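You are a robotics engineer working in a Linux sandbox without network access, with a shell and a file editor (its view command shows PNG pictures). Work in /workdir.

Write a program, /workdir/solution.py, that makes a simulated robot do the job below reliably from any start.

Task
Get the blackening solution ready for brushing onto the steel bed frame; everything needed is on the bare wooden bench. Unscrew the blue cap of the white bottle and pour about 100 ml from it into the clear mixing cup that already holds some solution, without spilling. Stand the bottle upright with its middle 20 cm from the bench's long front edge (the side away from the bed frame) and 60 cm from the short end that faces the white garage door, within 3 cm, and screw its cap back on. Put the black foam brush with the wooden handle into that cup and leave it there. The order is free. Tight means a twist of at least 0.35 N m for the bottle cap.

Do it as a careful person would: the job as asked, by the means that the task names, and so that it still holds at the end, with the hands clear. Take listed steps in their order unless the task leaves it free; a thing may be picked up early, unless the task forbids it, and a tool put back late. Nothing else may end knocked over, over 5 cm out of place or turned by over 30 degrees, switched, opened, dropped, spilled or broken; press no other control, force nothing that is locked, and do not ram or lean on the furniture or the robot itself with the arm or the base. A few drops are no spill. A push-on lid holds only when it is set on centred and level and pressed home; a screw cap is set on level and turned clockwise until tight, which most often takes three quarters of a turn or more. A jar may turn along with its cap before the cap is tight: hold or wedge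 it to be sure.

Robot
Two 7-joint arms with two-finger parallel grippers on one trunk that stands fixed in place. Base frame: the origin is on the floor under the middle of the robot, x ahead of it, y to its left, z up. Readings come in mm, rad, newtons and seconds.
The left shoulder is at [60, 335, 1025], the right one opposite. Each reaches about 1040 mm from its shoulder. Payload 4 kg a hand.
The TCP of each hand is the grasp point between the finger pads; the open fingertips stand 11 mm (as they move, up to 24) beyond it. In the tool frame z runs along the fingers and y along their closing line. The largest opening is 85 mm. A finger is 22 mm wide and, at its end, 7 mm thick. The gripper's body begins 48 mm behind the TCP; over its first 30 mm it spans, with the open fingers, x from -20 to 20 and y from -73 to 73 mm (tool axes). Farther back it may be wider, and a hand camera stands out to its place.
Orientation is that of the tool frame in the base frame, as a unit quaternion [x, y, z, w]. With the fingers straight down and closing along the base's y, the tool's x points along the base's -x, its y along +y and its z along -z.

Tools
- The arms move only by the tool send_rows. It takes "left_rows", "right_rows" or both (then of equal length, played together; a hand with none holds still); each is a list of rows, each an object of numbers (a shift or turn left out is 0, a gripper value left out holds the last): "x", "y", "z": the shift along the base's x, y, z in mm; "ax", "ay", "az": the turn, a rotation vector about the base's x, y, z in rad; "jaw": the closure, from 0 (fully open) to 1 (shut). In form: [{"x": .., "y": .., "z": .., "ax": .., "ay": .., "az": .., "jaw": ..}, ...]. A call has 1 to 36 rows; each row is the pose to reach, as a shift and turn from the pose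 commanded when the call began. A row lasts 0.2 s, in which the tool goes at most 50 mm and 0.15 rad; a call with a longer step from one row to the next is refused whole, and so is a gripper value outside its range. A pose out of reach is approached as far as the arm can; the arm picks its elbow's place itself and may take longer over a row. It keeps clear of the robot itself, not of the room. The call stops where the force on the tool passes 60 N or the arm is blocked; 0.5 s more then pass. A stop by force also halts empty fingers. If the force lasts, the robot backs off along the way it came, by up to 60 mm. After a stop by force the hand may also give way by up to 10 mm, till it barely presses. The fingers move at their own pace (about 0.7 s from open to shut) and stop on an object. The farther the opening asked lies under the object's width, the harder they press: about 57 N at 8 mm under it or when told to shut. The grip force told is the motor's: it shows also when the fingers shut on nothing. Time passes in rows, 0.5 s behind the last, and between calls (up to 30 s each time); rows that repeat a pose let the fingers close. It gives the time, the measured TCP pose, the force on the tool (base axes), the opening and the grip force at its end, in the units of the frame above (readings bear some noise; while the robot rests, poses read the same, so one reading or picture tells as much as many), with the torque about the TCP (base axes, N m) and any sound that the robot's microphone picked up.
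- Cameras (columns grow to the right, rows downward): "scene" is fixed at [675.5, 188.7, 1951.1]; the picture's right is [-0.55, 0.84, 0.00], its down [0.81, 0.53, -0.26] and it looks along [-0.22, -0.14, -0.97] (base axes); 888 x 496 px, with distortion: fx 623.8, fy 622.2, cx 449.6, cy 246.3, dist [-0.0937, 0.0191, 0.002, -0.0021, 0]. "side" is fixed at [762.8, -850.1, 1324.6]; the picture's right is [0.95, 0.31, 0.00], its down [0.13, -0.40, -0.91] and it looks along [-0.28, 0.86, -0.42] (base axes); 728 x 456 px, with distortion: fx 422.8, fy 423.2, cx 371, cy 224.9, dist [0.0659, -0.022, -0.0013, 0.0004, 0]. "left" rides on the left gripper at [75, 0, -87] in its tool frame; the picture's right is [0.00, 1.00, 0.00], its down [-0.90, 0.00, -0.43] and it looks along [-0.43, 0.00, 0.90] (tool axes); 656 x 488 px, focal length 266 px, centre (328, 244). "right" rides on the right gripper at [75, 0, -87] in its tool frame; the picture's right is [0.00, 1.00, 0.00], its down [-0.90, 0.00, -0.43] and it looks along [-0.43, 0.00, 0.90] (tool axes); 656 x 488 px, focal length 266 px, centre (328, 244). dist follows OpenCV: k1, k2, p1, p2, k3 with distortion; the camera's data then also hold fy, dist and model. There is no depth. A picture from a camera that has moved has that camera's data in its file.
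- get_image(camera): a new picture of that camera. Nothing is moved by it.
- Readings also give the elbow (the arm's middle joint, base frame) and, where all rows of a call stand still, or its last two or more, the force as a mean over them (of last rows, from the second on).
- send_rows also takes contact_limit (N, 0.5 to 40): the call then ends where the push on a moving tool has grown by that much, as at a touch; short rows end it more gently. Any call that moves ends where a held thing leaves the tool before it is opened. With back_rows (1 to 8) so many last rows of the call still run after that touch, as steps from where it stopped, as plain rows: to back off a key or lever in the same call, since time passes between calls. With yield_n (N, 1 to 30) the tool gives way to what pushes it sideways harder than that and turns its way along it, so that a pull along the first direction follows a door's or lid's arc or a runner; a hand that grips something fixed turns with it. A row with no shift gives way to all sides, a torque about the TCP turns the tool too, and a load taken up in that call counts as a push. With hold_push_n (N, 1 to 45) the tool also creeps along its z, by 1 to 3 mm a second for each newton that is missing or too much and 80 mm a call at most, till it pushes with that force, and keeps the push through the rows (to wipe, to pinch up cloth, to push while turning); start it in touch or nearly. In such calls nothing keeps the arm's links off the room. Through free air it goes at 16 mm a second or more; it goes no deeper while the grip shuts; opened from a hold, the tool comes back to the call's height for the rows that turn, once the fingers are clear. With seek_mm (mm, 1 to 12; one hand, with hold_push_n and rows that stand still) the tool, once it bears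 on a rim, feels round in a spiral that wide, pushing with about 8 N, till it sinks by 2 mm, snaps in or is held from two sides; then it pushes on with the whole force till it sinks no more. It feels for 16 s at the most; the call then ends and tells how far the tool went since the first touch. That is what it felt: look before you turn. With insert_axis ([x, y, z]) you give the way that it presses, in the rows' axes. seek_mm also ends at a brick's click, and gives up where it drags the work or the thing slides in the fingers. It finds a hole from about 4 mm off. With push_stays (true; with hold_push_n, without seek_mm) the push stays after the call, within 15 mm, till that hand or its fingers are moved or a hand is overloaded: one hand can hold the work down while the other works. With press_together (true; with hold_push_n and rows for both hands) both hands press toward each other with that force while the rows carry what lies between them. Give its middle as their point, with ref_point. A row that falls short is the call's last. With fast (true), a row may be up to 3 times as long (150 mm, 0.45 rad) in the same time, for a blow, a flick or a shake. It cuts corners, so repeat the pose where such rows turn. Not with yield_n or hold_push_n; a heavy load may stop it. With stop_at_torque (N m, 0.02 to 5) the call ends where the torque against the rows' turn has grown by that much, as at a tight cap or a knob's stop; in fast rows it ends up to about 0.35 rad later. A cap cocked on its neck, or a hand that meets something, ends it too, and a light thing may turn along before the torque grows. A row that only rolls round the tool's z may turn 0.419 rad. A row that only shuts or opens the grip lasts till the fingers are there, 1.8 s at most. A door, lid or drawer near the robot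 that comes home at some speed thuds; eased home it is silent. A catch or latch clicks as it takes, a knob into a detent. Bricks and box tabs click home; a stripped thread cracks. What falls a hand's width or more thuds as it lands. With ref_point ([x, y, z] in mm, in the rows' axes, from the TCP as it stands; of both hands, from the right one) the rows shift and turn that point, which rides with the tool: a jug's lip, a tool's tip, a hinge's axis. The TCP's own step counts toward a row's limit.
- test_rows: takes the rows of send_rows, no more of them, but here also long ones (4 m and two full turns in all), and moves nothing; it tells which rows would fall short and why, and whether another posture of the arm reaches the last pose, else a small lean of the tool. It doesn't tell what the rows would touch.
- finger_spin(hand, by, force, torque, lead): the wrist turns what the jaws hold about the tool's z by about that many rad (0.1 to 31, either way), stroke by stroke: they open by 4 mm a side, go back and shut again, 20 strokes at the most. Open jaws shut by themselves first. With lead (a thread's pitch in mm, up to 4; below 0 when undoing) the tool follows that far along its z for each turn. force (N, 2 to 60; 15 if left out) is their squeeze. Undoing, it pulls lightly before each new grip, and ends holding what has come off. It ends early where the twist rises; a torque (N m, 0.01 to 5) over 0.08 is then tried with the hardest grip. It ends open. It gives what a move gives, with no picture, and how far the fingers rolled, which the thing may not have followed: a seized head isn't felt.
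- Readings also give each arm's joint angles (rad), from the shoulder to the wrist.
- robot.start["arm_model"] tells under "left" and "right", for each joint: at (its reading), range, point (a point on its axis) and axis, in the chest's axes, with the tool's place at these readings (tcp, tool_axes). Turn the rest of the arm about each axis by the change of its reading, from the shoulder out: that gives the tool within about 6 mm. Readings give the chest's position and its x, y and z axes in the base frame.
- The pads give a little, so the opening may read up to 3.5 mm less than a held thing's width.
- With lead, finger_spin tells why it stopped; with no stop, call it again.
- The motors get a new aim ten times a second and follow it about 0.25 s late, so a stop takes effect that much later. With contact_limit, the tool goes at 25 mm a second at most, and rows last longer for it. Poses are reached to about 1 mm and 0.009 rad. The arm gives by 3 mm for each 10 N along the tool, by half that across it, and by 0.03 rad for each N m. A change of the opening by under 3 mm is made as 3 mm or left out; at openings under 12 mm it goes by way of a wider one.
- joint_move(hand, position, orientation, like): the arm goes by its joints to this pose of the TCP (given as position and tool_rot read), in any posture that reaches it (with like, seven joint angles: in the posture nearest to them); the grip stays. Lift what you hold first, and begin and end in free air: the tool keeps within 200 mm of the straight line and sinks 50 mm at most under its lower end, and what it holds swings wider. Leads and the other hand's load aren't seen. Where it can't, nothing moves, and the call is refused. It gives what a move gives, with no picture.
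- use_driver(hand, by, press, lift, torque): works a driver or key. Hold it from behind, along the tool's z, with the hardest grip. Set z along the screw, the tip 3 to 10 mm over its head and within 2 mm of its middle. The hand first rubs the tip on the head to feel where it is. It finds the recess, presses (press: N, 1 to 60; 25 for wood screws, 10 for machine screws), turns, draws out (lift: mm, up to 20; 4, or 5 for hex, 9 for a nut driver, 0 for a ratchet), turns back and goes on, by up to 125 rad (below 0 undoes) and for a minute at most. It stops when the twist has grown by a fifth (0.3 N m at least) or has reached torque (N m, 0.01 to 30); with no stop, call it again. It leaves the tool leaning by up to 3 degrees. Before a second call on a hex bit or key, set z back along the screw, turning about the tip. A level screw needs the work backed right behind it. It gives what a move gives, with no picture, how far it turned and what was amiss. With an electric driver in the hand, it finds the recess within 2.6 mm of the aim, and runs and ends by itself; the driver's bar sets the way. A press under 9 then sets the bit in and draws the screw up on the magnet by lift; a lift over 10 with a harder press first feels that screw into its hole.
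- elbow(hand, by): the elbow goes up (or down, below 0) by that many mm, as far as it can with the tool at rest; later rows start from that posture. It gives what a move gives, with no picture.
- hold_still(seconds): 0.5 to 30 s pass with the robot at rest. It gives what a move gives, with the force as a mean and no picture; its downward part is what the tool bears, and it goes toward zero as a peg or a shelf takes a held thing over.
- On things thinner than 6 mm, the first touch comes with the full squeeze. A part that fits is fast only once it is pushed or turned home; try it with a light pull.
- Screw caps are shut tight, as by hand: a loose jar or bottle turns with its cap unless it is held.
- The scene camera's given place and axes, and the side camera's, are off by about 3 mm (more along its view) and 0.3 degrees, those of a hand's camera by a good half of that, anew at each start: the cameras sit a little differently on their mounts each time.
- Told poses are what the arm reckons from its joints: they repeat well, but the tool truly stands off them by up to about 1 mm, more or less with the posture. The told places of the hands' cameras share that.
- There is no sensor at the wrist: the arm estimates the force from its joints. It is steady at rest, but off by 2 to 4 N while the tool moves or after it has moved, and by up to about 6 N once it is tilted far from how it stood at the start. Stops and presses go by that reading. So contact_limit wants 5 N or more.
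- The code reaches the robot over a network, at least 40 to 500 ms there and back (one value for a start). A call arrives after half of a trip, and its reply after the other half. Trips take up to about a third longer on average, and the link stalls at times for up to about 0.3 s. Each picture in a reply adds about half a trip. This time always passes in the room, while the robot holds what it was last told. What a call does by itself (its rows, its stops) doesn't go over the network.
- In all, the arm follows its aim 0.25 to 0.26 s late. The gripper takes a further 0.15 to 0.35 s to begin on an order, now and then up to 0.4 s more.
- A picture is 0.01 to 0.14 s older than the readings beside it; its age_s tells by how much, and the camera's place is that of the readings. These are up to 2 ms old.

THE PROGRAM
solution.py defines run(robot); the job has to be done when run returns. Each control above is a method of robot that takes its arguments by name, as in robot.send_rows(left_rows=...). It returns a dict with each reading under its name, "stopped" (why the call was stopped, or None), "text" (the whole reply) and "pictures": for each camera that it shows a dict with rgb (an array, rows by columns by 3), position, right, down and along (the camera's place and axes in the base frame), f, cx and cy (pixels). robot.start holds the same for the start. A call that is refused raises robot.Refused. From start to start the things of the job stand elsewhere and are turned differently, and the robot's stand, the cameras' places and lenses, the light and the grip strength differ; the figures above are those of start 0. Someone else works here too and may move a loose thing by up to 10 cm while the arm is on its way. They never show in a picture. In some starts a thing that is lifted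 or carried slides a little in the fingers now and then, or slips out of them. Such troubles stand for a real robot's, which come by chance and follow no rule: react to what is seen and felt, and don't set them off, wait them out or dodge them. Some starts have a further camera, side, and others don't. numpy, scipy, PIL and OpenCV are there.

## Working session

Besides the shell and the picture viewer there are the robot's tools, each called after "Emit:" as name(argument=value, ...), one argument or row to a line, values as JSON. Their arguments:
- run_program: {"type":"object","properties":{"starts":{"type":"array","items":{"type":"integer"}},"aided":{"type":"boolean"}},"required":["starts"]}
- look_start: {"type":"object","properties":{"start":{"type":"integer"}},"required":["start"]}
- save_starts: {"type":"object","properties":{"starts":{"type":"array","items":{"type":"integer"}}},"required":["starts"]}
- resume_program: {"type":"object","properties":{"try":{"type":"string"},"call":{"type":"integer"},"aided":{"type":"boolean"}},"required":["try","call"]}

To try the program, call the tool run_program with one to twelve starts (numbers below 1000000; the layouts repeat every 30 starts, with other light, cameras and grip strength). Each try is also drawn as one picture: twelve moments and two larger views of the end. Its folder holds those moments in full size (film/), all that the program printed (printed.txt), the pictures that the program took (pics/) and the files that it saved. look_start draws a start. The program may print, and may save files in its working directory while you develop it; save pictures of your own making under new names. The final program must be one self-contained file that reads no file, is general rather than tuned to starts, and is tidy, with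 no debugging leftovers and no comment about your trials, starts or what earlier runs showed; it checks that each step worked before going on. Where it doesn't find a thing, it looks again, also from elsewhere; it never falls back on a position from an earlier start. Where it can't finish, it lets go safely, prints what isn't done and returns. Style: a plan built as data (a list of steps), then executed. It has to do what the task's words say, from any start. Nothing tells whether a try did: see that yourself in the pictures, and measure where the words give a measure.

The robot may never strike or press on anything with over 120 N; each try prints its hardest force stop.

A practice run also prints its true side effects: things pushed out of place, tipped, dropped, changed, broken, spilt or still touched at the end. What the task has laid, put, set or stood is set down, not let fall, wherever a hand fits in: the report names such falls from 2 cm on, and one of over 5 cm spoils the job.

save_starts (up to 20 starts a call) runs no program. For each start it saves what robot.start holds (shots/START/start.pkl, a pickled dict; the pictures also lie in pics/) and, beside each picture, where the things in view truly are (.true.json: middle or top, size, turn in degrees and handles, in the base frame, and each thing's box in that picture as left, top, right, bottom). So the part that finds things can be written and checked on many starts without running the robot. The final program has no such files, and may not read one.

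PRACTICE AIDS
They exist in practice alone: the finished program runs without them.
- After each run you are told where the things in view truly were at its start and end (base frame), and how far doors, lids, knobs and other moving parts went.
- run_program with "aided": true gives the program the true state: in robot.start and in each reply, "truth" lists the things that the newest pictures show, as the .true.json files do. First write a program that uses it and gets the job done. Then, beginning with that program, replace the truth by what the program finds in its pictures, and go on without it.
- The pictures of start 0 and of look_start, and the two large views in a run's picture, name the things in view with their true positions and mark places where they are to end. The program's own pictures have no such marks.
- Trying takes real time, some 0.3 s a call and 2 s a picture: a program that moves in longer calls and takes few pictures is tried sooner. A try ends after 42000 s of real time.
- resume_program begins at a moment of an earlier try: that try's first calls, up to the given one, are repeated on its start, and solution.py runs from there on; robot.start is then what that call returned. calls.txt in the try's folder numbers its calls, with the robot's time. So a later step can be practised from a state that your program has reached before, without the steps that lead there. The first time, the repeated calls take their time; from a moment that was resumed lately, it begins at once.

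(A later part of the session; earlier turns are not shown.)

```bash
cd /workdir && cat src/build.sh && wc -l src/*.py solution.py && src/build.sh && python -m py_compile solution.py && ls runs | tail -5
```

```text
#!/bin/bash
# build.sh [final] [extra files] -> solution.py
cd /workdir
if [ "$1" = final ]; then cat src/*.py | grep -v '#dbg' > solution.py
else cat src/*.py "$@" > solution.py; fi
python3 -m py_compile solution.py && wc -l solution.py
   128 src/a_head.py
   138 src/b_arm.py
   180 src/c_view.py
   330 src/d_find.py
   223 src/e_hand.py
   323 src/f_plan.py
   718 src/g_job.py
  2040 solution.py
  4080 total
2040 solution.py
009_start19
009_start20
009_start21
009_start22
009_start23
```

```bash
cd /workdir && cat src/a_head.py src/b_arm.py
```

```text
"""Gets the blackening solution ready: uncap the bottle, pour 100 ml, cap it, stand it in its place, put the brush in.

The left hand holds the bottle from the side. The right hand works the cap, watches the level in the cup with its
camera while the left one pours, and handles the brush. Lengths are in mm and angles in rad, in the base frame.
"""
from collections import namedtuple

import cv2
import numpy as np
from scipy import ndimage
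from scipy.spatial.transform import Rotation

# What is asked.
POUR_ML = 100.0
GOAL_FROM_FRONT, GOAL_FROM_END = 200.0, 600.0
CAP_TWIST = 0.55

# The things. Outlines are (height, radius).
BENCH_TOP = 800.0
BOTTLE = np.array([(0, 36), (114, 36), (138, 27.5), (151, 13.4), (168, 13.4)])
BOTTLE_RADIUS, NECK_TOP, NECK_RADIUS = 36.0, 168.0, 13.4
CAP_TOP, CAP_HEIGHT, CAP_RADIUS = 171.0, 16.0, 16.5
CUP = np.array([(0, 38.5), (60, 43.5), (118, 49.0)])
RIM_HEIGHT, RIM_RADIUS = 123.0, 52.0
BRUSH_LENGTH, FOAM_LENGTH, FOAM_WIDTH, FOAM_HEIGHT, HANDLE_RADIUS = 175.0, 65.0, 50.0, 16.0, 5.5

UP = np.array([0.0, 0.0, 1.0])
rad = np.radians


np.set_printoptions(precision=2, suppress=True, linewidth=170)  #dbg
def note(*a): print(*a, file=NOTES, flush=True)  #dbg
NOTES = open("notes.txt", "w")  #dbg
class Trouble(Exception):
    """A step did not work."""


class NoWay(Trouble):
    """The room, as far as it is known, leaves no way for a move."""


class Refusal(Trouble):
    """The robot has not taken a call."""


# ---------------------------------------------------------------- geometry

def norm(v):
    return np.linalg.norm(v, axis=-1)


def heading(yaw):
    yaw = np.asarray(yaw, float)
    return np.stack([np.cos(yaw), np.sin(yaw), np.zeros_like(yaw)], -1)


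def wrap(angle):
    return (angle + np.pi) % (2 * np.pi) - np.pi


def turn(axis, angle):
    """Rotation matrices about unit axes; both arguments broadcast."""
    v = np.asarray(axis, float) * np.asarray(angle, float)[..., None]
    return Rotation.from_rotvec(v.reshape(-1, 3)).as_matrix().reshape(v.shape + (3,))


def turn_vector(R):
    return Rotation.from_matrix(R.reshape(-1, 3, 3)).as_rotvec().reshape(R.shape[:-1])


def apply(R, v):
    return (R @ np.asarray(v, float)[..., None])[..., 0]


def tool_axes(yaw, pitch, roll=0.0):
    """The tool pointing toward yaw, pitch below level; unrolled, its camera is on top."""
    return turn(UP, yaw) @ turn((0, 1, 0), np.pi / 2 + np.asarray(pitch)) @ turn(UP, np.pi + np.asarray(roll))


def on_bench(xy, height=0.0):
    xy = np.asarray(xy, float)[..., :2]
    return np.concatenate([xy, np.zeros_like(xy[..., :1])], -1) + (BENCH_TOP + np.asarray(height))[..., None] * UP


def grid(*axes):
    """All combinations of the values, one flat array for each axis."""
    return [a.ravel() for a in np.meshgrid(*axes, indexing="ij")]


def place_balls(balls, p, R):
    """Balls (x, y, z, radius) of a body, with that body at the poses p, R."""
    centres = p[..., None, :] + balls[:, :3] @ np.swapaxes(R, -1, -2)
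    return np.concatenate([centres, np.broadcast_to(balls[:, 3:], centres.shape[:-1] + (1,))], -1)


def rings(outline, foot, axes=np.eye(3)):
    """Points round a body with this outline."""
    circle = heading(rad(np.arange(0, 360, 22.5)))
    return foot + np.vstack([height * UP + radius * circle for height, radius in outline]) @ axes.T


def finger_reach(opening):
    """How far the fingertips stand beyond the TCP."""
    return np.sqrt(57.15 ** 2 - (opening / 2 - 5.2) ** 2) - 32.3


def hand_balls(opening, fingers=True):
    """The hand and wrist as balls in the tool frame."""
    half, tip = opening / 2, finger_reach(opening)
    balls = [(0, 0, -70, 26), (0, 0, -104, 40), (0, 0, -140, 43), (80, 0, -101, 22), (-46, 0, -101, 24),
             (0, 0, -185, 48), (0, 0, -230, 48), (0, 0, -270, 50), (0, 0, -310, 58)]
    for s in (-1, 1):
        balls += [(64, 26 * s, -153, 24), (0, (half + 15) * s, tip - 56, 21), (0, (38 + 0.4 * half) * s, -76, 22)]
        if fingers:
            balls += [(0, (half + 4) * s, tip - 9, 12), (0, (half + 6) * s, tip - 29, 13)]
    return np.array(balls, float)


def hand_blocks(opening):
    """The parts of the hand that its own camera sees, as convex bodies in the tool frame."""
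    half, tip = opening / 2, finger_reach(opening)
    blocks = [[(20, -45, -52), (20, 45, -52), (38, -45, -76), (38, 45, -76)]]
    for s in (-1, 1):
        blocks += [[(12, s * (half - 1), tip + 1), (12, s * (half + 8), tip + 1),
                    (12, s * (half - 1), tip - 38), (12, s * (half + 15), tip - 38)],
                   [(15, s * (half - 1), tip - 38), (15, s * (half + 30), tip - 44), (15, s * (half + 60), -76),
                    (20, s * (half - 2), tip - 50), (20, s * 8, -76)]]
    return [np.vstack([block, np.multiply(block, (-1, 1, 1))]) for block in blocks]


class Arm:
    """One arm's kinematics, from the model that the robot tells."""

    def __init__(self, start, name):
        model = start["arm_model"][name]
        axes, chest = np.array(start["chest axes"]), np.array(start["chest position"])
        self.zero = np.array(model["at"])
        self.limit = np.array(model["range"])[:, 1]
        self.points = np.array(model["point"]) @ axes + chest
        self.axes = np.array(model["axis"]) @ axes
        self.axes /= norm(self.axes)[:, None]
        self.tcp = np.array(model["tcp"]) @ axes + chest
        self.tool = Rotation.from_matrix((np.array(model["tool_axes"]) @ axes).T).as_matrix()
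        self.shoulder = np.append(self.points[0, :2], self.points[1, 2])
        links = np.diff([self.points[1], self.points[3], self.points[5], self.tcp], axis=0)
        self.lengths = norm(links)
        mast = [(-50, 0, z, 60) for z in range(850, 1700, 100)]
        self.stand = np.array(mast + [(self.shoulder[0], side * self.shoulder[1], z, 60) for side in (-1, 1) for z in (820, 900)])
        self.sense = np.ones(7)
        self.sense[::2] = np.sign(np.sum(self.axes[::2] * np.vstack([UP, links]), 1))

    def forward(self, q):
        """TCP, tool axes and elbow at these joint angles."""
        R, shift = np.eye(3), np.zeros(3)
        for j in range(7):
            point = apply(R, self.points[j]) + shift
            if j == 3:
                elbow = point
            R = R @ turn(self.axes[j], q[..., j] - self.zero[j])
            shift = point - apply(R, self.points[j])
        return apply(R, self.tcp) + shift, R @ self.tool, elbow

    def solve(self, p, R):
        """Joint angles with the elbow up, the elbow, and the ease: how far (mm) the pose is from any limit."""
        upper, fore, tool = self.lengths
        span = p - tool * R[..., 2] - self.shoulder
        length = norm(span)
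        q1 = np.arctan2(span[..., 1], span[..., 0])
        q4 = np.arccos(np.clip((length ** 2 - upper ** 2 - fore ** 2) / (2 * upper * fore), -1, 1))
        q2 = np.arctan2(norm(span[..., :2]), span[..., 2]) - np.arctan2(fore * np.sin(q4), upper + fore * np.cos(q4))
        M = np.swapaxes(turn(UP, q1) @ turn((0, 1, 0), q2 + q4), -1, -2) @ R @ turn(UP, np.pi)
        level = 1 - 2 * R[..., 2, 2] ** 2
        bend = np.where(M[..., 0, 2] < 0.9 * level * np.abs(M[..., 1, 2]), -1.0, 1.0)
        q5 = np.arctan2(bend * M[..., 1, 2], bend * M[..., 0, 2])
        q6 = bend * np.arccos(np.clip(M[..., 2, 2], -1, 1))
        q7 = np.arctan2(bend * M[..., 2, 1], -bend * M[..., 2, 0])
        q = np.stack([q1, q2, np.zeros_like(q1), q4, q5, q6, q7], -1) * self.sense
        elbow = self.shoulder + upper * (np.sin(q2)[..., None] * heading(q1) + np.cos(q2)[..., None] * UP)
        ease = np.minimum(1.5 * (upper + fore - length), 150 * (self.limit - np.abs(q)).min(-1))
        return q, elbow, ease

    def balls(self, p, R, elbow, hand):
        """The hand's balls at these poses, with the forearm and the upper arm."""
        wrist = p - self.lengths[2] * R[..., 2]
        share = np.array([0.25, 0.5, 0.75, 1.0])[:, None]
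        centres = np.concatenate([wrist[..., None, :] + share * (elbow - wrist)[..., None, :],
                                  elbow[..., None, :] + 0.8 * share * (self.shoulder - elbow)[..., None, :]], -2)
        links = np.concatenate([centres, np.full(centres.shape[:-1] + (1,), 60.0)], -1)
        return np.concatenate([place_balls(hand, p, R), links], -2)


class Bench:
    """The bench top: its front corner on the garage door's side, and the direction away from its front edge."""

    def __init__(self, corner, yaw):
        self.corner, self.yaw = np.asarray(corner, float), yaw
        self.axes = np.array([heading(yaw)[:2], heading(yaw - np.pi / 2)[:2]])

    def point(self, from_front, from_end):
        return self.corner + np.stack([from_front, from_end], -1) @ self.axes

    def measure(self, xy):
        """Distances from the front edge and from the end."""
        return (np.asarray(xy)[..., :2] - self.corner) @ self.axes.T


class Room:
    """What the arms have to keep clear of: the bench, the clutter on it and the things of the job."""
    CELL, FIRST, SHAPE = 10.0, np.array([-100.0, -200.0, 0.0]), (75, 170, 50)

    def __init__(self, bench):
        self.bench = bench
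        self.heights, self.distance = np.zeros(self.SHAPE[:2]), np.full(self.SHAPE, 1000.0)
        self.bottle = self.cup = self.brush = self.cap = None
        self.dipped = False

    def set_clutter(self, heights):
        """Low heights count as flat, since a flat thing hides as much wood as a low tent over it would."""
        self.heights = heights
        likely = np.interp(heights, (0, 20, 140, 200, 240), (0, 15, 25, 200, 240))
        free = np.arange(self.SHAPE[2]) * self.CELL >= likely[..., None]
        if not free.all():
            self.distance = ndimage.distance_transform_edt(free) * self.CELL - self.CELL / 2

    def cells(self):
        """The bench points that the clutter's heights belong to."""
        index = np.indices(self.SHAPE[:2]) * self.CELL
        return self.bench.point(index[0] + self.FIRST[0], index[1] + self.FIRST[1])

    def posts(self, skip):
        """The things of the job as upright cylinders (x, y, radius, height)."""
        posts = []
        if self.bottle is not None and "bottle" not in skip:
            posts += [(*self.bottle, BOTTLE_RADIUS, 140), (*self.bottle, CAP_RADIUS, CAP_TOP)]
        if self.cup is not None and "cup" not in skip:
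            posts += [(*self.cup, RIM_RADIUS + 2, RIM_HEIGHT + 2)]
            if self.dipped:
                posts += [(*self.cup, RIM_RADIUS + 25, BRUSH_LENGTH + 15)]
        if self.cap is not None and "cap" not in skip:
            posts += [(*self.cap, CAP_RADIUS, CAP_HEIGHT)]
        if self.brush is not None and "brush" not in skip:
            for along, radius in ((-78, 10), (-58, 10), (-38, 10), (-18, 10), (2, 10), (42, 31), (68, 31)):
                posts += [(*(self.brush[:2] + along * heading(self.brush[2])[:2]), radius, FOAM_HEIGHT)]
        return posts

    def clearance(self, balls, skip=()):
        """The least gap between each set of balls and the room, leaving out what skip names."""
        flat, height = self.bench.measure(balls), balls[..., 2] - BENCH_TOP
        index = (np.concatenate([flat, height[..., None]], -1) - self.FIRST) / self.CELL
        gap = ndimage.map_coordinates(self.distance, np.moveaxis(index, -1, 0), order=1, mode="nearest")
        if "bench" not in skip:
            gap = np.minimum(gap, height)
        for x, y, radius, top in self.posts(skip):
            side, above = norm(balls[..., :2] - (x, y)) - radius, height - top
            outside = np.hypot(np.maximum(side, 0), np.maximum(above, 0))
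            gap = np.minimum(gap, outside + np.minimum(np.maximum(side, above), 0))
        return (gap - balls[..., 3]).min(-1)


def gap_between(balls, others):
    """The least gap between each set of balls and one other set."""
    x, y, z, radius = np.ascontiguousarray(np.moveaxis(balls, -1, 0), np.float32)
    gap = np.full(x.shape, np.inf, np.float32)
    for ox, oy, oz, other_radius in np.asarray(others, np.float32):
        np.minimum(gap, np.sqrt((x - ox) ** 2 + (y - oy) ** 2 + (z - oz) ** 2) - other_radius, out=gap)
    return (gap - radius).min(-1)
```

```bash
cd /workdir && cat src/f_plan.py
```

```text
# ---------------------------------------------------------------- planning

GRIP_PITCH, GRIP_HEIGHT, GRIP_SHORT, STAND_OFF = rad(13), 83.0, 2.0, 115.0
CAP_GRIP, CAP_LOOK, CAP_OPENING, BENCH_SHY, WRIST_END = 7.0, 91.0, 52.0, 2.0, 2.6
LOW_CARRY, HIGH_CARRY = 26.0, RIM_HEIGHT + 26
LIP_BEYOND, LIP_CLEARANCE, DRY_TILT, MOST_TILT = 2.0, 11.0, rad(56), rad(108)
BRUSH_OPENING, BRUSH_STAND_OFF, CUP_FLOOR = 64.0, 100.0, 4.0

BOTTLE_BALLS = np.vstack([np.c_[26 * heading(rad(np.arange(0, 360, 45.0))) + 11 * UP, np.full(8, 12.0)],
                          [(0, 0, 38, 38), (0, 0, 76, 38), (0, 0, 112, 38), (0, 0, 145, 22), (0, 0, 160, 19)]])
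CAP_BALLS = np.array([(0.0, 0.0, 14.0, 20.0)])
TURNING_HAND = np.array([(0, 0, 10, 35), (0, 0, -50, 70), (0, 0, -125, 110), (0, 0, -240, 55)], float)
BRUSH_BALLS = np.array([(x, 0, 0, 8) for x in (-80, -60, -40, -20, 0, 20)]
                       + [(x, y, 0, 10) for x in (31, 47, 63, 79) for y in (-17, 0, 17)], float)


class Grip:
    """Where a held thing's frame lies in the tool frame. Several grips may be stacked."""

    def __init__(self, tool_p, tool_R):
        """From the tool's pose in the thing's frame."""
        self.tool_p, self.tool_R = tool_p, tool_R

    def __getitem__(self, index):
        return Grip(self.tool_p[index], self.tool_R[index])

    def tool(self, p, R):
        """The tool's pose with the thing at p, R."""
        return p + apply(R, self.tool_p), R @ self.tool_R

    def thing(self, p, R):
        """The thing's pose with the tool at p, R."""
        R = R @ np.swapaxes(self.tool_R, -1, -2)
        return p - apply(R, self.tool_p), R

    def load(self, balls):
        return place_balls(balls, *self.thing(np.zeros(3), np.eye(3)))


SIDE_GRIP = Grip(np.array([-GRIP_SHORT, 0, GRIP_HEIGHT]), tool_axes(0.0, GRIP_PITCH))


def slid(slide):
    """The foot and axes of a bottle whose mouth has gone forward, aside and up, and that leans forward, by so much."""
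    axes = turn((0, 1, 0), slide[..., 3])
    return slide[..., :3] + NECK_TOP * (UP - axes[..., 2]), axes


def cheapest(cost, what):
    best = np.argmin(cost)
    if not np.isfinite(cost[best]):
        raise NoWay(f"there is no way to {what}")
    return best


def side_approach(xy, yaw, back):
    """The tool's pose that far back from holding the standing bottle."""
    return SIDE_GRIP.tool(on_bench(xy) - np.asarray(back)[..., None] * heading(yaw), turn(UP, yaw))


def side_costs(hand, xy):
    """Directions from which to take or leave the bottle standing at xy, and their costs."""
    yaws = rad(np.arange(-120, 121, 5.0))
    p, R = side_approach(xy, yaws[:, None], np.linspace(0, STAND_OFF, 4))
    p = np.concatenate([p, p[:, -1:] + 60 * UP], 1)
    return yaws, hand.cost(p, R, hand_balls(FULL_OPENING), ("bottle", "bench", "brush"))


def plan_carry(hand, grip, start, end, others):
    """A level way for the held bottle between two places (x, y, height, yaw): its cost and the tool's poses."""
    lifts = [lift for lift in (LOW_CARRY, 50.0, HIGH_CARRY, HIGH_CARRY + 60) if lift >= max(start[2], end[2]) - 12]
    lifts, skip = lifts or [start[2]], ("bottle", "bench")
    t = np.linspace(0, 1, 13)[:, None]
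    bends = np.arange(-140, 141, 70.0)
    dx, dy, lift, dyaw = grid(bends, bends, lifts, rad([-35, 0, 35]))
    way = start + t * (end - start) + 4 * t * (1 - t) * np.c_[dx, dy, 0 * dx, dyaw][:, None]
    way[..., 2] = lift[:, None]
    way = np.concatenate([np.tile(start, (len(way), 1, 1)), way, np.tile(end, (len(way), 1, 1))], 1)
    at, axes = on_bench(way, way[..., 2]), turn(UP, way[..., 3])
    p, R = grip.tool(at, axes)
    load = place_balls(BOTTLE_BALLS, at, axes)
    load_gap = np.minimum(hand.room.clearance(load, skip), gap_between(load, others))[:, 1:-1].min(1)
    cost = (hand.cost(p, R, hand_balls(hand.width), skip, others) + strain(load_gap, 6, 26)
            + np.hypot(dx, dy) / 400 + np.abs(dyaw) / 4 + (lift - min(lifts)) / 250)
    best = np.argmin(cost)
    return cost[best], (p[best, 1:-1], R[best, 1:-1])


def best_carry(hand, grip, start, ends, costs, what):
    """Among the cheapest ends, the best one together with the way there."""
    best = (np.inf,)
    for k in np.argsort(costs)[:10]:
        if costs[k] < best[0]:
            cost, way = plan_carry(hand, grip, start, ends[k], hand.other.balls)
            best = min(best, (costs[k] + 0.5 * cost, ends[k], way), key=lambda choice: choice[0])
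    if not np.isfinite(best[0]):
        raise NoWay(f"there is no way to {what}")
    return best[1:]


def standing_gap(room, xy):
    """How far the bottle would stand from other things at each place."""
    return room.clearance(place_balls(BOTTLE_BALLS, on_bench(xy), np.eye(3)), ("bottle", "bench"))


def over_cap(hand, xy, top):
    """The tool's poses for holding, and for looking at, a cap whose top is that high at each place."""
    p = on_bench(xy[..., None, :], top + np.array([CAP_GRIP, CAP_LOOK + 20]))
    toward = p[..., :1, :] - hand.arm.shoulder
    return p, tool_axes(np.arctan2(toward[..., 1], toward[..., 0]), np.pi / 2)


def work_costs(left, right, places):
    """The cost of working the cap with the bottle at each place (x, y, height, yaw)."""
    room, taking = left.room, NO_BALLS
    if room.cap is not None:
        taking = place_balls(TURNING_HAND, *over_cap(right, room.cap, CAP_HEIGHT)).reshape(-1, 4)
    p, R = side_approach(places[:, None], places[:, None, 3], np.array([0, 40.0]))
    bottles = place_balls(BOTTLE_BALLS, on_bench(places), np.eye(3))
    return (right.cost(*over_cap(right, places, CAP_TOP), TURNING_HAND, ("bottle",))
            + left.cost(p, R, hand_balls(FULL_OPENING), ("bottle", "bench", "brush"), taking)
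            + strain(np.minimum(standing_gap(room, places), gap_between(bottles, taking)), 10, 45)
            + strain(room.bench.measure(places)[:, 0], BOTTLE_RADIUS + 12, BOTTLE_RADIUS + 45)
            + 2 * np.maximum(places[:, 3] - rad(10), 0))


def plan_work_spot(left, right, grip, start):
    """Where to stand the bottle so that both hands can work on it, and the way there."""
    from_front, from_end, yaw = grid(np.arange(55, 230, 20.0), np.arange(350, 950, 30.0), rad(np.arange(-80, 26, 15.0)))
    places = np.c_[left.room.bench.point(from_front, from_end), 0 * yaw, yaw]
    costs = work_costs(left, right, places) + norm(places[:, :2] - start[:2]) / 1200 + np.abs(yaw - start[3]) / 10
    return best_carry(left, grip, start, places, costs, "stand the bottle within reach of both hands")


def plan_cap_spot(hand):
    """A bare place on the bench for the cap, well away from the other hand."""
    from_front, from_end = grid(np.arange(45, 260, 15.0), np.arange(400, 1200, 20.0))
    xy = hand.room.bench.point(from_front, from_end)
    p, R = over_cap(hand, xy, CAP_HEIGHT)
    apart = gap_between(place_balls(TURNING_HAND, p, R).reshape(len(xy), -1, 4), hand.other.balls)
    costs = (hand.cost(p, R, TURNING_HAND, ("bench", "cap"), least=-15) + strain(apart, 15, 150)
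             + strain(from_front, 30, 120) + norm(xy - hand.arm.shoulder[:2]) / 1000)
    return xy[cheapest(costs, "lay the cap down")]


def pour_poses(grip, cup, yaw, side, tilt):
    """The tool's pose with the bottle tilted to one side of its heading, clear of the rim.

    Upright, the bottle is beside the cup; as it tilts, its lip comes over the cup's middle.
    """
    tilt = np.asarray(tilt, float)
    back = NECK_TOP - np.linspace(0, NECK_TOP, 85)
    bulge = np.interp(NECK_TOP - back, *BOTTLE.T) - NECK_RADIUS
    sine, cosine = np.sin(tilt)[..., None], np.cos(tilt)[..., None]
    over_cup = bulge * cosine - back * sine > -LIP_BEYOND - RIM_RADIUS - LIP_CLEARANCE
    height = RIM_HEIGHT + LIP_CLEARANCE + 15 * ramp(tilt, rad(40), 0)
    height = height + np.max((back * cosine + bulge * sine) * over_cup, -1)
    side = np.asarray(side, float)[..., None]
    R = turn(side * heading(yaw), tilt) @ turn(UP, yaw)
    beyond = LIP_BEYOND - 60 * ramp(tilt, rad(45), 0)[..., None]
    lip = on_bench(cup, height) + beyond * side * heading(yaw - np.pi / 2)
    p, R = grip.tool(lip - apply(R, NECK_TOP * UP - side * (0, NECK_RADIUS, 0)), R)
    balls = place_balls(hand_balls(2 * BOTTLE_RADIUS), p, R)
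    room = (balls[..., 3] + LIP_CLEARANCE) ** 2 - np.maximum(norm(balls[..., :2] - cup) - RIM_RADIUS, 0) ** 2
    lift = (BENCH_TOP + RIM_HEIGHT + np.sqrt(np.abs(room)) - balls[..., 2]) * (room > 0)
    return p + lift.max(-1, initial=0)[..., None] * UP, R


CAMERA_AT = np.array([75.0, 0.0, -87.0])
CAMERA_AXES = np.array([[0, 1, 0], [-0.903, 0, -0.429], [-0.429, 0, 0.903]])


def watch_costs(hand, cup):
    """Poses from which the hand's camera looks down into the cup, past its own fingers, and their costs."""
    toward = cup - hand.arm.shoulder[:2]
    look, distance, steep, down, aside, roll = grid(
        np.arctan2(toward[1], toward[0]) + rad(np.arange(-100, 101, 20.0)), (280, 330, 390), rad([55, 60, 66]),
        rad([0, 8, 16, 24]), rad([-32, -16, 0, 16, 32]), rad(np.arange(-135, 181, 45.0)))
    sight = tool_axes(look, steep, roll)
    eye = on_bench(cup, 35) + 40 * heading(look) - distance[:, None] * sight[..., 2]
    R = sight @ turn((0, 1, 0), down) @ turn((1, 0, 0), aside)
    p = eye - apply(R, CAMERA_AT)
    seen = (rings([(0, 42), (RIM_HEIGHT, RIM_RADIUS + 8)], on_bench(cup)) - eye[:, None]) @ R @ CAMERA_AXES.T
    u, v = np.moveaxis(seen[..., :2] / np.maximum(seen[..., 2:], 1e-3), -1, 0)
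    fine = (np.abs(u).max(1) < 1.0) & (v.min(1) > -0.85) & ((v - 0.3 * np.abs(u)).max(1) < 0.03)
    fine &= norm((p + 14 * R[..., 2])[:, :2] - cup) > RIM_RADIUS + 25
    p, R, eye = p[fine], R[fine], eye[fine]
    cost = hand.cost(p[:, None] + np.array([0, 50.0])[:, None] * UP, R[:, None], hand.body, ("bottle",), least=15)
    cost += ((distance - 280) / 300 + 2 * np.abs(steep - rad(61)) + np.abs(aside) / 5 + np.abs(roll) / 20)[fine]
    order = np.argsort(cost)[:min(900, np.isfinite(cost).sum())]
    return p[order], R[order], eye[order], cost[order]


def in_sight(eyes, cup, balls):
    """For each eye, the share of the liquid's far edge that the balls leave free."""
    away = np.arctan2(cup[1] - eyes[:, 1], cup[0] - eyes[:, 0])
    edge = on_bench(cup, 45) + 41 * heading(away[:, None] + rad(np.arange(-50, 51, 12.5)))
    ray = eyes[:, None] - edge
    ray /= norm(ray)[..., None]
    offsets = balls[:, :3] - edge[..., None, :]
    passing = norm(offsets) ** 2 - np.einsum("erbi,eri->erb", offsets, ray) ** 2
    return np.all(passing > balls[:, 3] ** 2, -1).mean(-1)


def plan_pour(left, right, grip, start, spurned):
    """The heading and side for pouring, the way there, and the pose from which the right hand watches.

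    Spurned are places from which watching has failed.
    """
    room, cup = left.room, left.room.cup
    yaws, sides = grid(rad(np.arange(-100, 101, 10.0)), (-1, 1))
    tilts = rad([0, 22, 45, 68, 88, np.degrees(MOST_TILT)])
    p, R = pour_poses(grip, cup, yaws[:, None], sides[:, None], tilts)
    loads = place_balls(grip.load(BOTTLE_BALLS), p, R)
    costs = (left.cost(p, R, hand_balls(left.width), ("bottle", "cup"))
             + strain(room.clearance(loads, ("bottle", "cup")).min(1), 12, 40)
             + np.abs(yaws - rad(-25)) / 6)
    watch_p, watch_R, eye, watch_cost = watch_costs(right, cup)
    for place in spurned:
        watch_cost += 2 * ramp(norm(eye - place), 130, 30)
    watcher = right.arm.balls(watch_p, watch_R, right.arm.solve(watch_p, watch_R)[1], right.body)
    best = (np.inf,)
    for k in np.argsort(costs)[:24]:
        if not len(watch_cost) or costs[k] + watch_cost.min() >= best[0]:
            break
        pourer = left.arm.balls(p[k], R[k], left.arm.solve(p[k], R[k])[1], left.body)
        watching = (watch_cost + strain(gap_between(watcher, pourer.reshape(-1, 4)), 20, 70)
                    + strain(in_sight(eye, cup, pourer[3:5].reshape(-1, 4)), 0.3, 0.9))
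        w = np.argmin(watching)
        if costs[k] + watching[w] < best[0]:
            foot = grip.thing(p[k, 0], R[k, 0])[0]
            cost, way = plan_carry(left, grip, start, np.r_[foot - BENCH_TOP * UP, yaws[k]], right.balls)
            choice = (costs[k] + watching[w] + 0.5 * cost, yaws[k], sides[k], way, (watch_p[w], watch_R[w]))
            if choice[0] < best[0]: info = (costs[k], watch_cost[w], watching[w], in_sight(eye[w:w + 1], cup, pourer[3:5].reshape(-1, 4))[0], *(eye[w] - on_bench(cup)), *watch_R[w][:, 2])  #dbg
            best = min(best, choice, key=lambda c: c[0])
    if not np.isfinite(best[0]):
        raise NoWay("there is no way to pour into the cup and watch it")
    note("pour plan cost %.2f yaw %d side %d" % (best[0], np.degrees(best[1]), best[2]), np.array(info))  #dbg
    return best[1:]


def brush_grips():
    """Ways to take the lying brush by its handle, with the fingertips just off the bench, and what each costs."""
    along, pitch, roll = grid((-72, -58, -35, -5), rad([50, 63, 77, 90, 103, 117, 130]), (0, np.pi))
    reach = finger_reach(2 * HANDLE_RADIUS)
    height = reach * np.sin(pitch) + 11 * np.abs(np.cos(pitch)) + 1.5
    p = np.c_[along - (reach - 16) * np.cos(pitch), 0 * along, height - FOAM_HEIGHT / 2]
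    R = tool_axes(0 * pitch, pitch, roll)
    balls = place_balls(hand_balls(BRUSH_OPENING, fingers=False), p, R)
    lowest = (balls[..., 2] - balls[..., 3]).min(1) + FOAM_HEIGHT / 2
    return Grip(p, R), 1.5 * np.cos(pitch) ** 2 + (along + 72) / 150 + strain(lowest, 8, 25)


BRUSH_GRIPS, BRUSH_GRIP_COSTS = brush_grips()


def lying(poses):
    """The frames of the brush lying at (x, y, direction of the foam)."""
    return on_bench(poses, FOAM_HEIGHT / 2), turn(UP, poses[..., 2])


def pick_costs(hand, grips, poses):
    """The cost of taking up or laying down the brush; grips and poses broadcast."""
    p, R = grips.tool(*lying(poses))
    path = np.stack([p - BRUSH_STAND_OFF * R[..., 2], p - 45 * R[..., 2], p, p + 50 * UP], -2)
    R = np.broadcast_to(R, p.shape + (3,)).reshape(-1, 1, 3, 3)
    cost = hand.cost(path.reshape(-1, 4, 3), R, hand_balls(BRUSH_OPENING), ("brush", "bench"), hand.other.balls, 0, 25)
    return cost.reshape(p.shape[:-1])


def dip_poses(grips, cup, yaw, lean, height):
    """The tool's pose with the brush foam down in the cup's middle, its tip that high over the cup's floor."""
    R = turn(UP, yaw) @ turn((0, 1, 0), np.pi / 2 + lean)
    foam = on_bench(cup, CUP_FLOOR + FOAM_LENGTH / 2 + height)
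    return grips.tool(foam - (BRUSH_LENGTH - FOAM_LENGTH) / 2 * R[..., 0], R)


def backing_away(p, R):
    """The way of the open hand from the brush in the cup: back, then up."""
    return (p - 45 * R[..., 2] * (1, 1, 0))[..., None, :] + np.array([25, 100.0])[:, None] * UP


def plan_dip(hand, grips):
    """For each grip the cost, yaw and lean of the best way to put the brush into the cup and to back away."""
    yaw, lean = grid(rad(np.arange(0, 360, 12.0)), rad([0, -9, 9, -18, 18]))
    p, R = dip_poses(grips[:, None, None], hand.room.cup, yaw[:, None], lean[:, None], np.linspace(HIGH_CARRY, 0, 3))
    p = np.concatenate([p, backing_away(p[..., -1, :], R[..., 0, :, :])], -2)
    cost = hand.cost(p.reshape(-1, 5, 3), R.reshape(-1, 1, 3, 3), hand_balls(BRUSH_OPENING), ("brush",),
                     hand.other.balls, 4, 20).reshape(p.shape[:2])
    back = hand.arm.shoulder[:2] - hand.room.cup
    cost += 3 * lean ** 2 + 0.2 * np.abs(wrap(yaw - np.arctan2(back[1], back[0])))
    best = np.argmin(cost, 1)
    return cost.min(1), yaw[best], lean[best]


def plan_pick(hands, brush):
    """The hand and grip for the brush and, where no grip serves the cup as well, a better place to lay it first."""
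    dips = [plan_dip(hand, BRUSH_GRIPS)[0] + BRUSH_GRIP_COSTS for hand in hands]
    picks = [pick_costs(hand, BRUSH_GRIPS, brush) for hand in hands]
    direct = np.add(picks, dips)
    h, g = np.unravel_index(np.argmin(direct), direct.shape)
    best = (direct[h, g], hands[h], BRUSH_GRIPS[g], None)
    note("brush direct %.2f" % best[0], hands[h].name, BRUSH_GRIPS.tool_p[g], BRUSH_GRIPS.tool_R[g][:, 2], BRUSH_GRIPS.tool_R[g][:, 0])  #dbg
    if best[0] > 1.6:
        room = hands[0].room
        from_front, from_end, spin = grid((80, 130, 180), np.arange(300, 1100, 70.0), rad(np.arange(-150, 151, 30.0)))
        poses = np.c_[room.bench.point(from_front, from_end), brush[2] + spin]
        balls = place_balls(BRUSH_BALLS, *lying(poses))
        later = np.min([pick_costs(hand, BRUSH_GRIPS[k], poses) + dip[k]
                        for hand, dip in zip(hands, dips) for k in np.argsort(dip)[:3]], 0)
        later += (strain(room.clearance(balls, ("brush", "bench")), 10, 40) + np.abs(spin) / 8
                  + strain(room.bench.measure(balls)[..., 0].min(1), 15, 40))
        for hand, pick in zip(hands, picks):
            first = pick + BRUSH_GRIP_COSTS
            for g in np.argsort(first)[:4]:
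                costs = first[g] + pick_costs(hand, BRUSH_GRIPS[g], poses) + later + 1.0
                best = min(best, (costs.min(), hand, BRUSH_GRIPS[g], poses[np.argmin(costs)]), key=lambda c: c[0])
        note("brush relay %.2f" % best[0], best[1].name, best[3])  #dbg
    if not np.isfinite(best[0]):
        raise NoWay("there is no way to take the brush")
    return best[1:]
```

```bash
cd /workdir && sed -n 1,380p src/g_job.py
```

```text
# ---------------------------------------------------------------- the job

BOTTLE_SQUEEZE, CAP_SQUEEZE = 2 * BOTTLE_RADIUS - 12.5, 2 * CAP_RADIUS - 9
LEAST_SCORES = {"bottle": (0.52, 0.36), "cup": (0.42, 0.42), "brush": (0.66, 0.5), "cap": (0.62, 0.62)}
RUNNING_EXCESS = 14.0    # by so many millilitres the level looks too high while the stream runs
ATTEMPTS = 8


class Job:
    """The state of the work, and its steps. A step that has failed can be begun again."""

    def __init__(self, robot):
        self.link = Link(robot)
        self.left, self.right = self.hands = Hand(self.link, "left"), Hand(self.link, "right")
        self.left.other, self.right.other = self.right, self.left
        self.room = None
        self.scene_error = np.zeros(3)    # what has to be added to places that the scene camera shows
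        self.grip = None                  # how the left hand holds the bottle
        self.bottle_sight = None          # where its camera saw the bottle when it was taken
        self.capped = True                # the cap is on the neck
        self.cap_seat = None              # how high the left camera saw the cap when it was tight
        self.cap_aim = None               # where the right camera sees a top that is straight under it, in tool axes
        self.cap_sight = None             # where it saw the cap when that was taken
        self.cup_held = None              # the millilitres in the cup before pouring
        self.poured = 0.0
        self.spurned = []                 # places from which the level in the cup was not to be seen
        self.brush_hold = None            # the hand with the brush, its grip, and where the brush lay

    # ------------------------------------------------------------ looking

    def overview(self, camera="scene"):
        picture = dict(self.link.picture(camera))
        if camera == "scene":
            picture["position"] = picture["position"] + self.scene_error
        circle = heading(rad(np.arange(0, 360, 45.0))) @ np.array([picture["right"], picture["down"], picture["along"]])
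        return View(picture, [ball[:3] + 0.85 * ball[3] * circle for hand in self.hands for ball in hand.balls])

    def spot(self, name, view, near=None, radius=0):
        """Where the view shows the thing, or None."""
        close = near is not None and norm(view.origin - on_bench(near)) < 480
        if name == "brush":
            pose, value = find_brush(view, self.room, near, radius)
        else:
            score = {"cup": rim_score if close else cup_score, "cap": loose_cap_score,
                     "bottle": bottle_score if self.capped else open_bottle_score}[name]
            cup = None if name == "cup" else self.room.cup
            pose, value = find_round(lambda v, xy: score(v, xy) * (cup is None or norm(xy - cup) > RIM_RADIUS),
                                     view, self.room, near, radius)
        note("t %.0f" % self.link.readings["clock"], name, "close" if close else "far", pose, "%.2f" % value)  #dbg
        return pose if value >= LEAST_SCORES[name][int(close)] else None

    def views(self):
        """Ever more looks at the bench: from the fixed cameras, then from the free hands."""
        yield self.overview()
        for hand in self.hands:
            if hand is self.right or self.grip is None:
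                hand.park()
        yield self.overview()
        if "side" in self.link.robot.start["pictures"]:
            yield self.overview("side")
        for hand in self.hands:
            for y in () if len(hand.load) else (1.0, 0.1):
                p, R = hand.arm.shoulder * (1, y, 1) + (450, 0, 110), tool_axes(0.0, rad(66))
                if np.isfinite(hand.plan_travel(p, R)[0]):
                    hand.travel(p, R)
                    yield hand.view()
                    hand.park()

    def search(self, name):
        """Notes where the thing is, looking near where it was and then anywhere. Tells whether it is found."""
        known = getattr(self.room, name)
        for view in self.views():
            pose = None if known is None else self.spot(name, view, known, 125)
            if pose is None:
                pose = self.spot(name, view)
            if pose is not None:
                self.note_place(name, pose)
                return True
        return False

    def locate(self, name):
        if not self.search(name):
            raise Trouble(f"the {name} is nowhere to be seen")
        return getattr(self.room, name)

    def note_place(self, name, pose):
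        """Takes over a place seen from afar if the thing has been moved; a closer look may have told the old one."""
        known = getattr(self.room, name)
        if known is None or norm(pose[:2] - known[:2]) > 13 or np.abs(wrap(pose[2:] - known[2:])).sum() > 0.08:
            if known is not None: note("MOVED", name, known, pose)  #dbg
            setattr(self.room, name, pose)

    def update(self):
        """Notes where the things on the bench are now, as far as the scene camera shows them. Gives its view."""
        view = self.overview()
        self.room.set_clutter(carve([view], self.room, self.room.heights))
        for name in LEAST_SCORES:
            known = getattr(self.room, name)
            pose = None if known is None else self.spot(name, view, known, 125)
            if pose is not None:
                self.note_place(name, pose)
        return view

    def look_around(self):
        """Cuts the clutter down to what further looks leave of it."""
        for view in self.views():
            self.room.set_clutter(carve([view], self.room, self.room.heights))

    def survey(self):
        views = [self.overview(), self.left.view(), self.right.view()]
        bench = find_bench(views)
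        if bench is None:
            self.set_room(Room(Bench((400.0, 700.0), 0.0)))
            views = list(self.views())[1:]
            bench = find_bench(views)
            if bench is None:
                raise Trouble("the bench's edges are not to be seen")
        note("bench", bench.corner, bench.yaw)  #dbg
        self.set_room(Room(bench))
        for name in ("cup", "bottle", "brush"):
            setattr(self.room, name, self.spot(name, views[0]))
        self.room.set_clutter(find_clutter(views, self.room))
        for name in ("cup", "bottle", "brush"):
            if getattr(self.room, name) is None and self.search(name):
                self.room.set_clutter(find_clutter(views, self.room))

    def set_room(self, room):
        self.room = self.left.room = self.right.room = room

    # ------------------------------------------------------------ the bottle

    def take_bottle(self):
        """Takes the bottle from the side, looking again all the way in."""
        if self.grip is not None:
            return self.see_bottle()
        left, room = self.left, self.room
        self.right.park()
        if left.width < FULL_OPENING - 3:
            left.grip(FULL_OPENING)
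        for _ in range(ATTEMPTS):
            yaws, costs = side_costs(left, self.locate("bottle"))
            yaw = yaws[cheapest(costs + np.abs(yaws - rad(-35)) / 8, "take the bottle")]
            left.travel(*side_approach(room.bottle, yaw, STAND_OFF))
            if self.close_in(yaw):
                return self.squeeze_bottle()
        raise Trouble("the bottle was never where the hand went")

    def close_in(self, yaw):
        """Brings the open fingers round the bottle. Tells whether it has stayed where it was."""
        left, room = self.left, self.room
        for back, leeway in ((60.0, 25.0), (0.0, 12.0)):
            xy = self.spot("bottle", left.view(), room.bottle, 20)
            if xy is None or norm(xy - room.bottle) > leeway:
                if not back:
                    left.go(*side_approach(room.bottle, yaw, STAND_OFF))
                return False
            room.bottle = xy
            yaws, costs = side_costs(left, xy)
            if np.isinf(costs[np.argmin(np.abs(yaws - yaw))]):
                return False
            left.go(*side_approach(xy, yaw, back), step=16)
        return True

    def squeeze_bottle(self):
        """Closes the fingers on the middle of the bottle that stands between them."""
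        left = self.left
        slide, self.capped = self.sight_bottle()
        if abs(slide[0]) > 4:
            left.go(left.p + slide[0] * SIDE_GRIP.thing(left.p, left.R)[1][:, 0], step=10)
        left.grip(BOTTLE_SQUEEZE)
        self.grip, left.load, self.room.bottle = SIDE_GRIP, SIDE_GRIP.load(BOTTLE_BALLS), None
        self.check_bottle()
        self.bottle_sight, self.capped = self.sight_bottle()

    def holds_bottle(self):
        return abs(self.left.width - 2 * BOTTLE_RADIUS) < 8 and self.left.read("grasp_force") > 15

    def check_bottle(self):
        if not self.holds_bottle():
            raise Trouble("the bottle is not in the hand")

    def sight_bottle(self):
        """How the left camera sees the bottle, from where it belongs between the fingers, and whether its cap is on."""
        view, (origin, frame) = self.left.view(), SIDE_GRIP.thing(self.left.p, self.left.R)

        def pose(slide):
            foot, axes = slid(slide)
            return origin + foot @ frame.T, axes[..., 2] @ frame.T

        slide, value = find_within(lambda s: held_score(view, *pose(s)), (-28, -3, -30, -0.3), (24, 3, 10, 0.25), (2, 1, 1.5, 0.06))
        note("held", slide, "%.2f" % value, wears_cap(view, *pose(slide)), self.left.width)  #dbg
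        if value < 0.45:
            raise Trouble("the bottle is not to be seen between the fingers")
        return slide, wears_cap(view, *pose(slide))

    def see_bottle(self):
        """Notes whether the standing bottle's cap is on, or how the lifted bottle sits between the fingers now."""
        self.check_bottle()
        slide, capped = self.sight_bottle()
        if self.bottle_place()[2] < 3:
            self.capped = capped
        else:
            foot, axes = slid((slide - self.bottle_sight * (0, 0, 1, 0)) * (1, 0, 1, abs(slide[3]) > 0.045))
            self.grip = Grip((SIDE_GRIP.tool_p - foot) @ axes, axes.T @ SIDE_GRIP.tool_R)
            self.left.load = self.grip.load(BOTTLE_BALLS)

    def bottle_slide(self):
        """How far the pads have moved on the bottle."""
        return norm(self.grip.tool_p - SIDE_GRIP.tool_p)

    def bottle_place(self):
        """The held bottle's x, y, height over the bench and heading."""
        foot, axes = self.grip.thing(self.left.p, self.left.R)
        return np.r_[foot - BENCH_TOP * UP, np.arctan2(axes[1, 0], axes[0, 0])]

    def carry(self, p, R):
        """Lifts the bottle and takes it along the way."""
        self.left.go(p[0], R[0], step=15)
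        self.check_bottle()
        self.left.go(p[1:], R[1:], step=22, swing=0.08)
        self.see_bottle()

    def set_down(self, place):
        """Lowers the bottle till it stands, and lets it settle between the open fingers."""
        p, R = self.grip.tool(on_bench(place), turn(UP, place[3]))
        self.left.go(p + 15 * UP, R, step=15)
        self.left.touch(p - 1.0 * UP, force=9)
        self.check_bottle()
        note("set down", self.bottle_place())  #dbg
        self.room.bottle = self.bottle_place()[:2]
        self.left.grip(FULL_OPENING)
        self.grip, self.left.load = None, NO_BALLS

    def stand_for_work(self):
        """Has the bottle stand, freshly held, where the right hand reaches its top."""
        self.take_bottle()
        self.update()
        place = self.bottle_place()
        cost = work_costs(self.left, self.right, place[None])[0]
        note("work cost here %.2f" % cost, place)  #dbg
        if place[2] < 3 and self.grip is SIDE_GRIP and cost < 0.9:
            return
        self.right.park()
        place, way = plan_work_spot(self.left, self.right, self.grip, place)
        note("work spot", place)  #dbg
        self.carry(*way)
        self.set_down(place)
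        self.left.go(*side_approach(self.room.bottle, place[3], 0.0))
        self.squeeze_bottle()

    def leave_bottle(self, spots, costs):
        """Stands the held bottle on the best of the spots, backs away and looks whether it stands there."""
        start = self.bottle_place()
        spot = spots[cheapest(costs, "find room for the bottle")]
        yaws, costs = side_costs(self.left, spot)
        ends = np.c_[np.tile(spot, (len(yaws), 1)), 0 * yaws, yaws]
        place, way = best_carry(self.left, self.grip, start, ends, costs + np.abs(yaws - start[3]) / 8, "bring the bottle there")
        self.carry(*way)
        self.set_down(place)
        self.left.go(*side_approach(self.room.bottle, place[3], STAND_OFF), step=20)
        xy = self.spot("bottle", self.left.view(), spot, 30)
        if xy is None or norm(xy - spot) > 12:
            raise Trouble("the bottle does not stand where it should")
        self.left.park()

    def place_bottle(self):
        self.take_bottle()
        self.right.park()
        self.update()
        offsets = np.vstack([r * heading(rad(np.arange(0, 360, 45.0)))[:, :2] for r in (0, 8, 16)])
        spots = self.room.bench.point(GOAL_FROM_FRONT, GOAL_FROM_END) + offsets
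        self.leave_bottle(spots, strain(standing_gap(self.room, spots), 2, 10) + norm(offsets) / 16)

    def stand_bottle_aside(self):
        if self.grip is not None:
            spots = self.room.bench.point(*grid(np.arange(80, 230, 20.0), np.arange(150, 800, 30.0)))
            self.leave_bottle(spots, strain(standing_gap(self.room, spots), 10, 70) + norm(spots - self.left.p[:2]) / 1000)

    # ------------------------------------------------------------ the cap

    def look_down(self, view, score, xy):
        """The place of a round top under the right hand."""
        found, value = find_round(score, view, self.room, xy, 20)
        note("top", found, "%.2f" % value, xy)  #dbg
        if value < 0.4:
            raise Trouble("what the hand came for is not under it")
        return found

    def reach_round_cap(self, score, xy, top, wrist):
        """Brings the open fingers round the cap; two looks from opposite sides cancel the camera's own error."""
        right, over, half_turn = self.right, on_bench(xy, top + CAP_LOOK), np.copysign(np.pi, wrist)
        right.grip(CAP_OPENING)
        right.travel(over, right.upright(over, wrist - half_turn))
        first = self.look_down(right.view(), score, xy)
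        right.roll(half_turn * right.arm.sense[6])
        second = self.look_down(right.view(), score, xy)
        if norm(first - second) > 10:
            raise Trouble("the two looks at the cap disagree")
        xy, R = (first + second) / 2, tool_axes(np.arctan2(right.R[1, 0], right.R[0, 0]), np.pi / 2)
        self.cap_aim = (on_bench(second) - on_bench(xy)) @ R
        right.go(on_bench(xy, top + CAP_GRIP + np.array([60, 26])), R, step=15)
        if right.touch(on_bench(xy, top + CAP_GRIP), force=10, step=4):
            right.go(on_bench(xy, top + CAP_LOOK), R, step=15)
            raise Trouble("the fingers met something on their way round the cap")

    def holds_cap(self):
        return abs(self.right.width - 2 * CAP_RADIUS) < 4 and self.right.read("grasp_force") > 5

    def see_cap(self, view):
        """Where the right camera sees the held cap, from where it belongs, in tool axes."""
        p, R = self.right.p, self.right.R
        shift, value = find_within(lambda s: held_cap_score(view, p + (s + (CAP_GRIP + CAP_HEIGHT) * UP) @ R.T, -R[:, 2]),
                                   (-10, -4, -22), (10, 4, 16), (1, 0.7, 1.5))
        note("cap in hand", shift, "%.2f" % value, self.right.width)  #dbg
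        if value < 0.3 or not self.holds_cap():
            raise Trouble("the cap is not in the hand")
        return shift

    def spin(self, **how):
        """Turns the cap. Tells why that has stopped."""
        text = self.link.call("finger_spin", hand="right", force=40, **how)["text"]
        note("spin", how, self.right.p, self.right.width, self.right.read("joint angles"), text[text.find("fingers rolled"):].replace("\n", " | "))  #dbg
        self.check_bottle()
        return text.partition("stopped:")[2].strip()

    def cap_level(self):
        """How high the left camera sees the cap on the held bottle; endless where it sees none."""
        view, place = self.left.view(), self.bottle_place()
        seat = on_bench(place, CAP_TOP - CAP_HEIGHT)
        foot, value = find_within(lambda p: worn_cap_score(view, p), seat - (16, 16, 8), seat + (16, 16, 14), (1.5, 1.5, 1))
        note("cap seen at", foot - on_bench(place), "%.2f" % value)  #dbg
        return foot[2] if value > 0.35 else np.inf

    def unscrew(self):
        right = self.right
        if self.cap_seat is None:
            self.cap_seat = self.cap_level()
        self.reach_round_cap(top_score, self.bottle_place()[:2], CAP_TOP, -WRIST_END)
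        for _ in range(3):
            self.spin(by=-14.0, torque=1.5, lead=-3.0)
            if self.holds_cap():
                break
        else:
            raise Trouble("the cap has not come off")
        right.load = CAP_BALLS
        right.go(on_bench(right.p, CAP_TOP + 60), step=8)
        self.see_bottle()
        if self.capped:
            raise Trouble("the cap is still on the neck")

    def lay_cap(self):
        """Lays the cap on the bench if the right hand has it."""
        right = self.right
        if right.load is CAP_BALLS:
            xy = plan_cap_spot(right)
            right.travel(on_bench(xy, 75), right.upright(on_bench(xy, 75)))
            shift = self.see_cap(right.view())
            right.go(on_bench(xy, CAP_HEIGHT + CAP_GRIP + max(shift[2], 0) + 14), step=15)
            right.touch(on_bench(xy, CAP_HEIGHT + CAP_GRIP + 1), force=8)
            note("cap laid", right.p)  #dbg
            right.grip(CAP_OPENING)
            right.load, self.room.cap = NO_BALLS, xy
            right.go(on_bench(xy, CAP_HEIGHT + CAP_LOOK), step=20)
            self.room.cap = self.look_down(right.view(), loose_cap_score, xy)

    def take_cap(self):
        right = self.right
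        self.reach_round_cap(loose_cap_score, self.locate("cap"), CAP_HEIGHT + BENCH_SHY, WRIST_END)
        right.grip(CAP_SQUEEZE)
        self.cap_sight = self.see_cap(right.view())
        if abs(self.cap_sight[0]) > 7:
            raise Trouble("the cap is not in the middle of the fingers")
        right.load, self.room.cap = CAP_BALLS, None
        right.go(on_bench(right.p, CAP_LOOK), step=12)

    def uncap(self):
        if self.right.load is not CAP_BALLS:
            self.stand_for_work()
```

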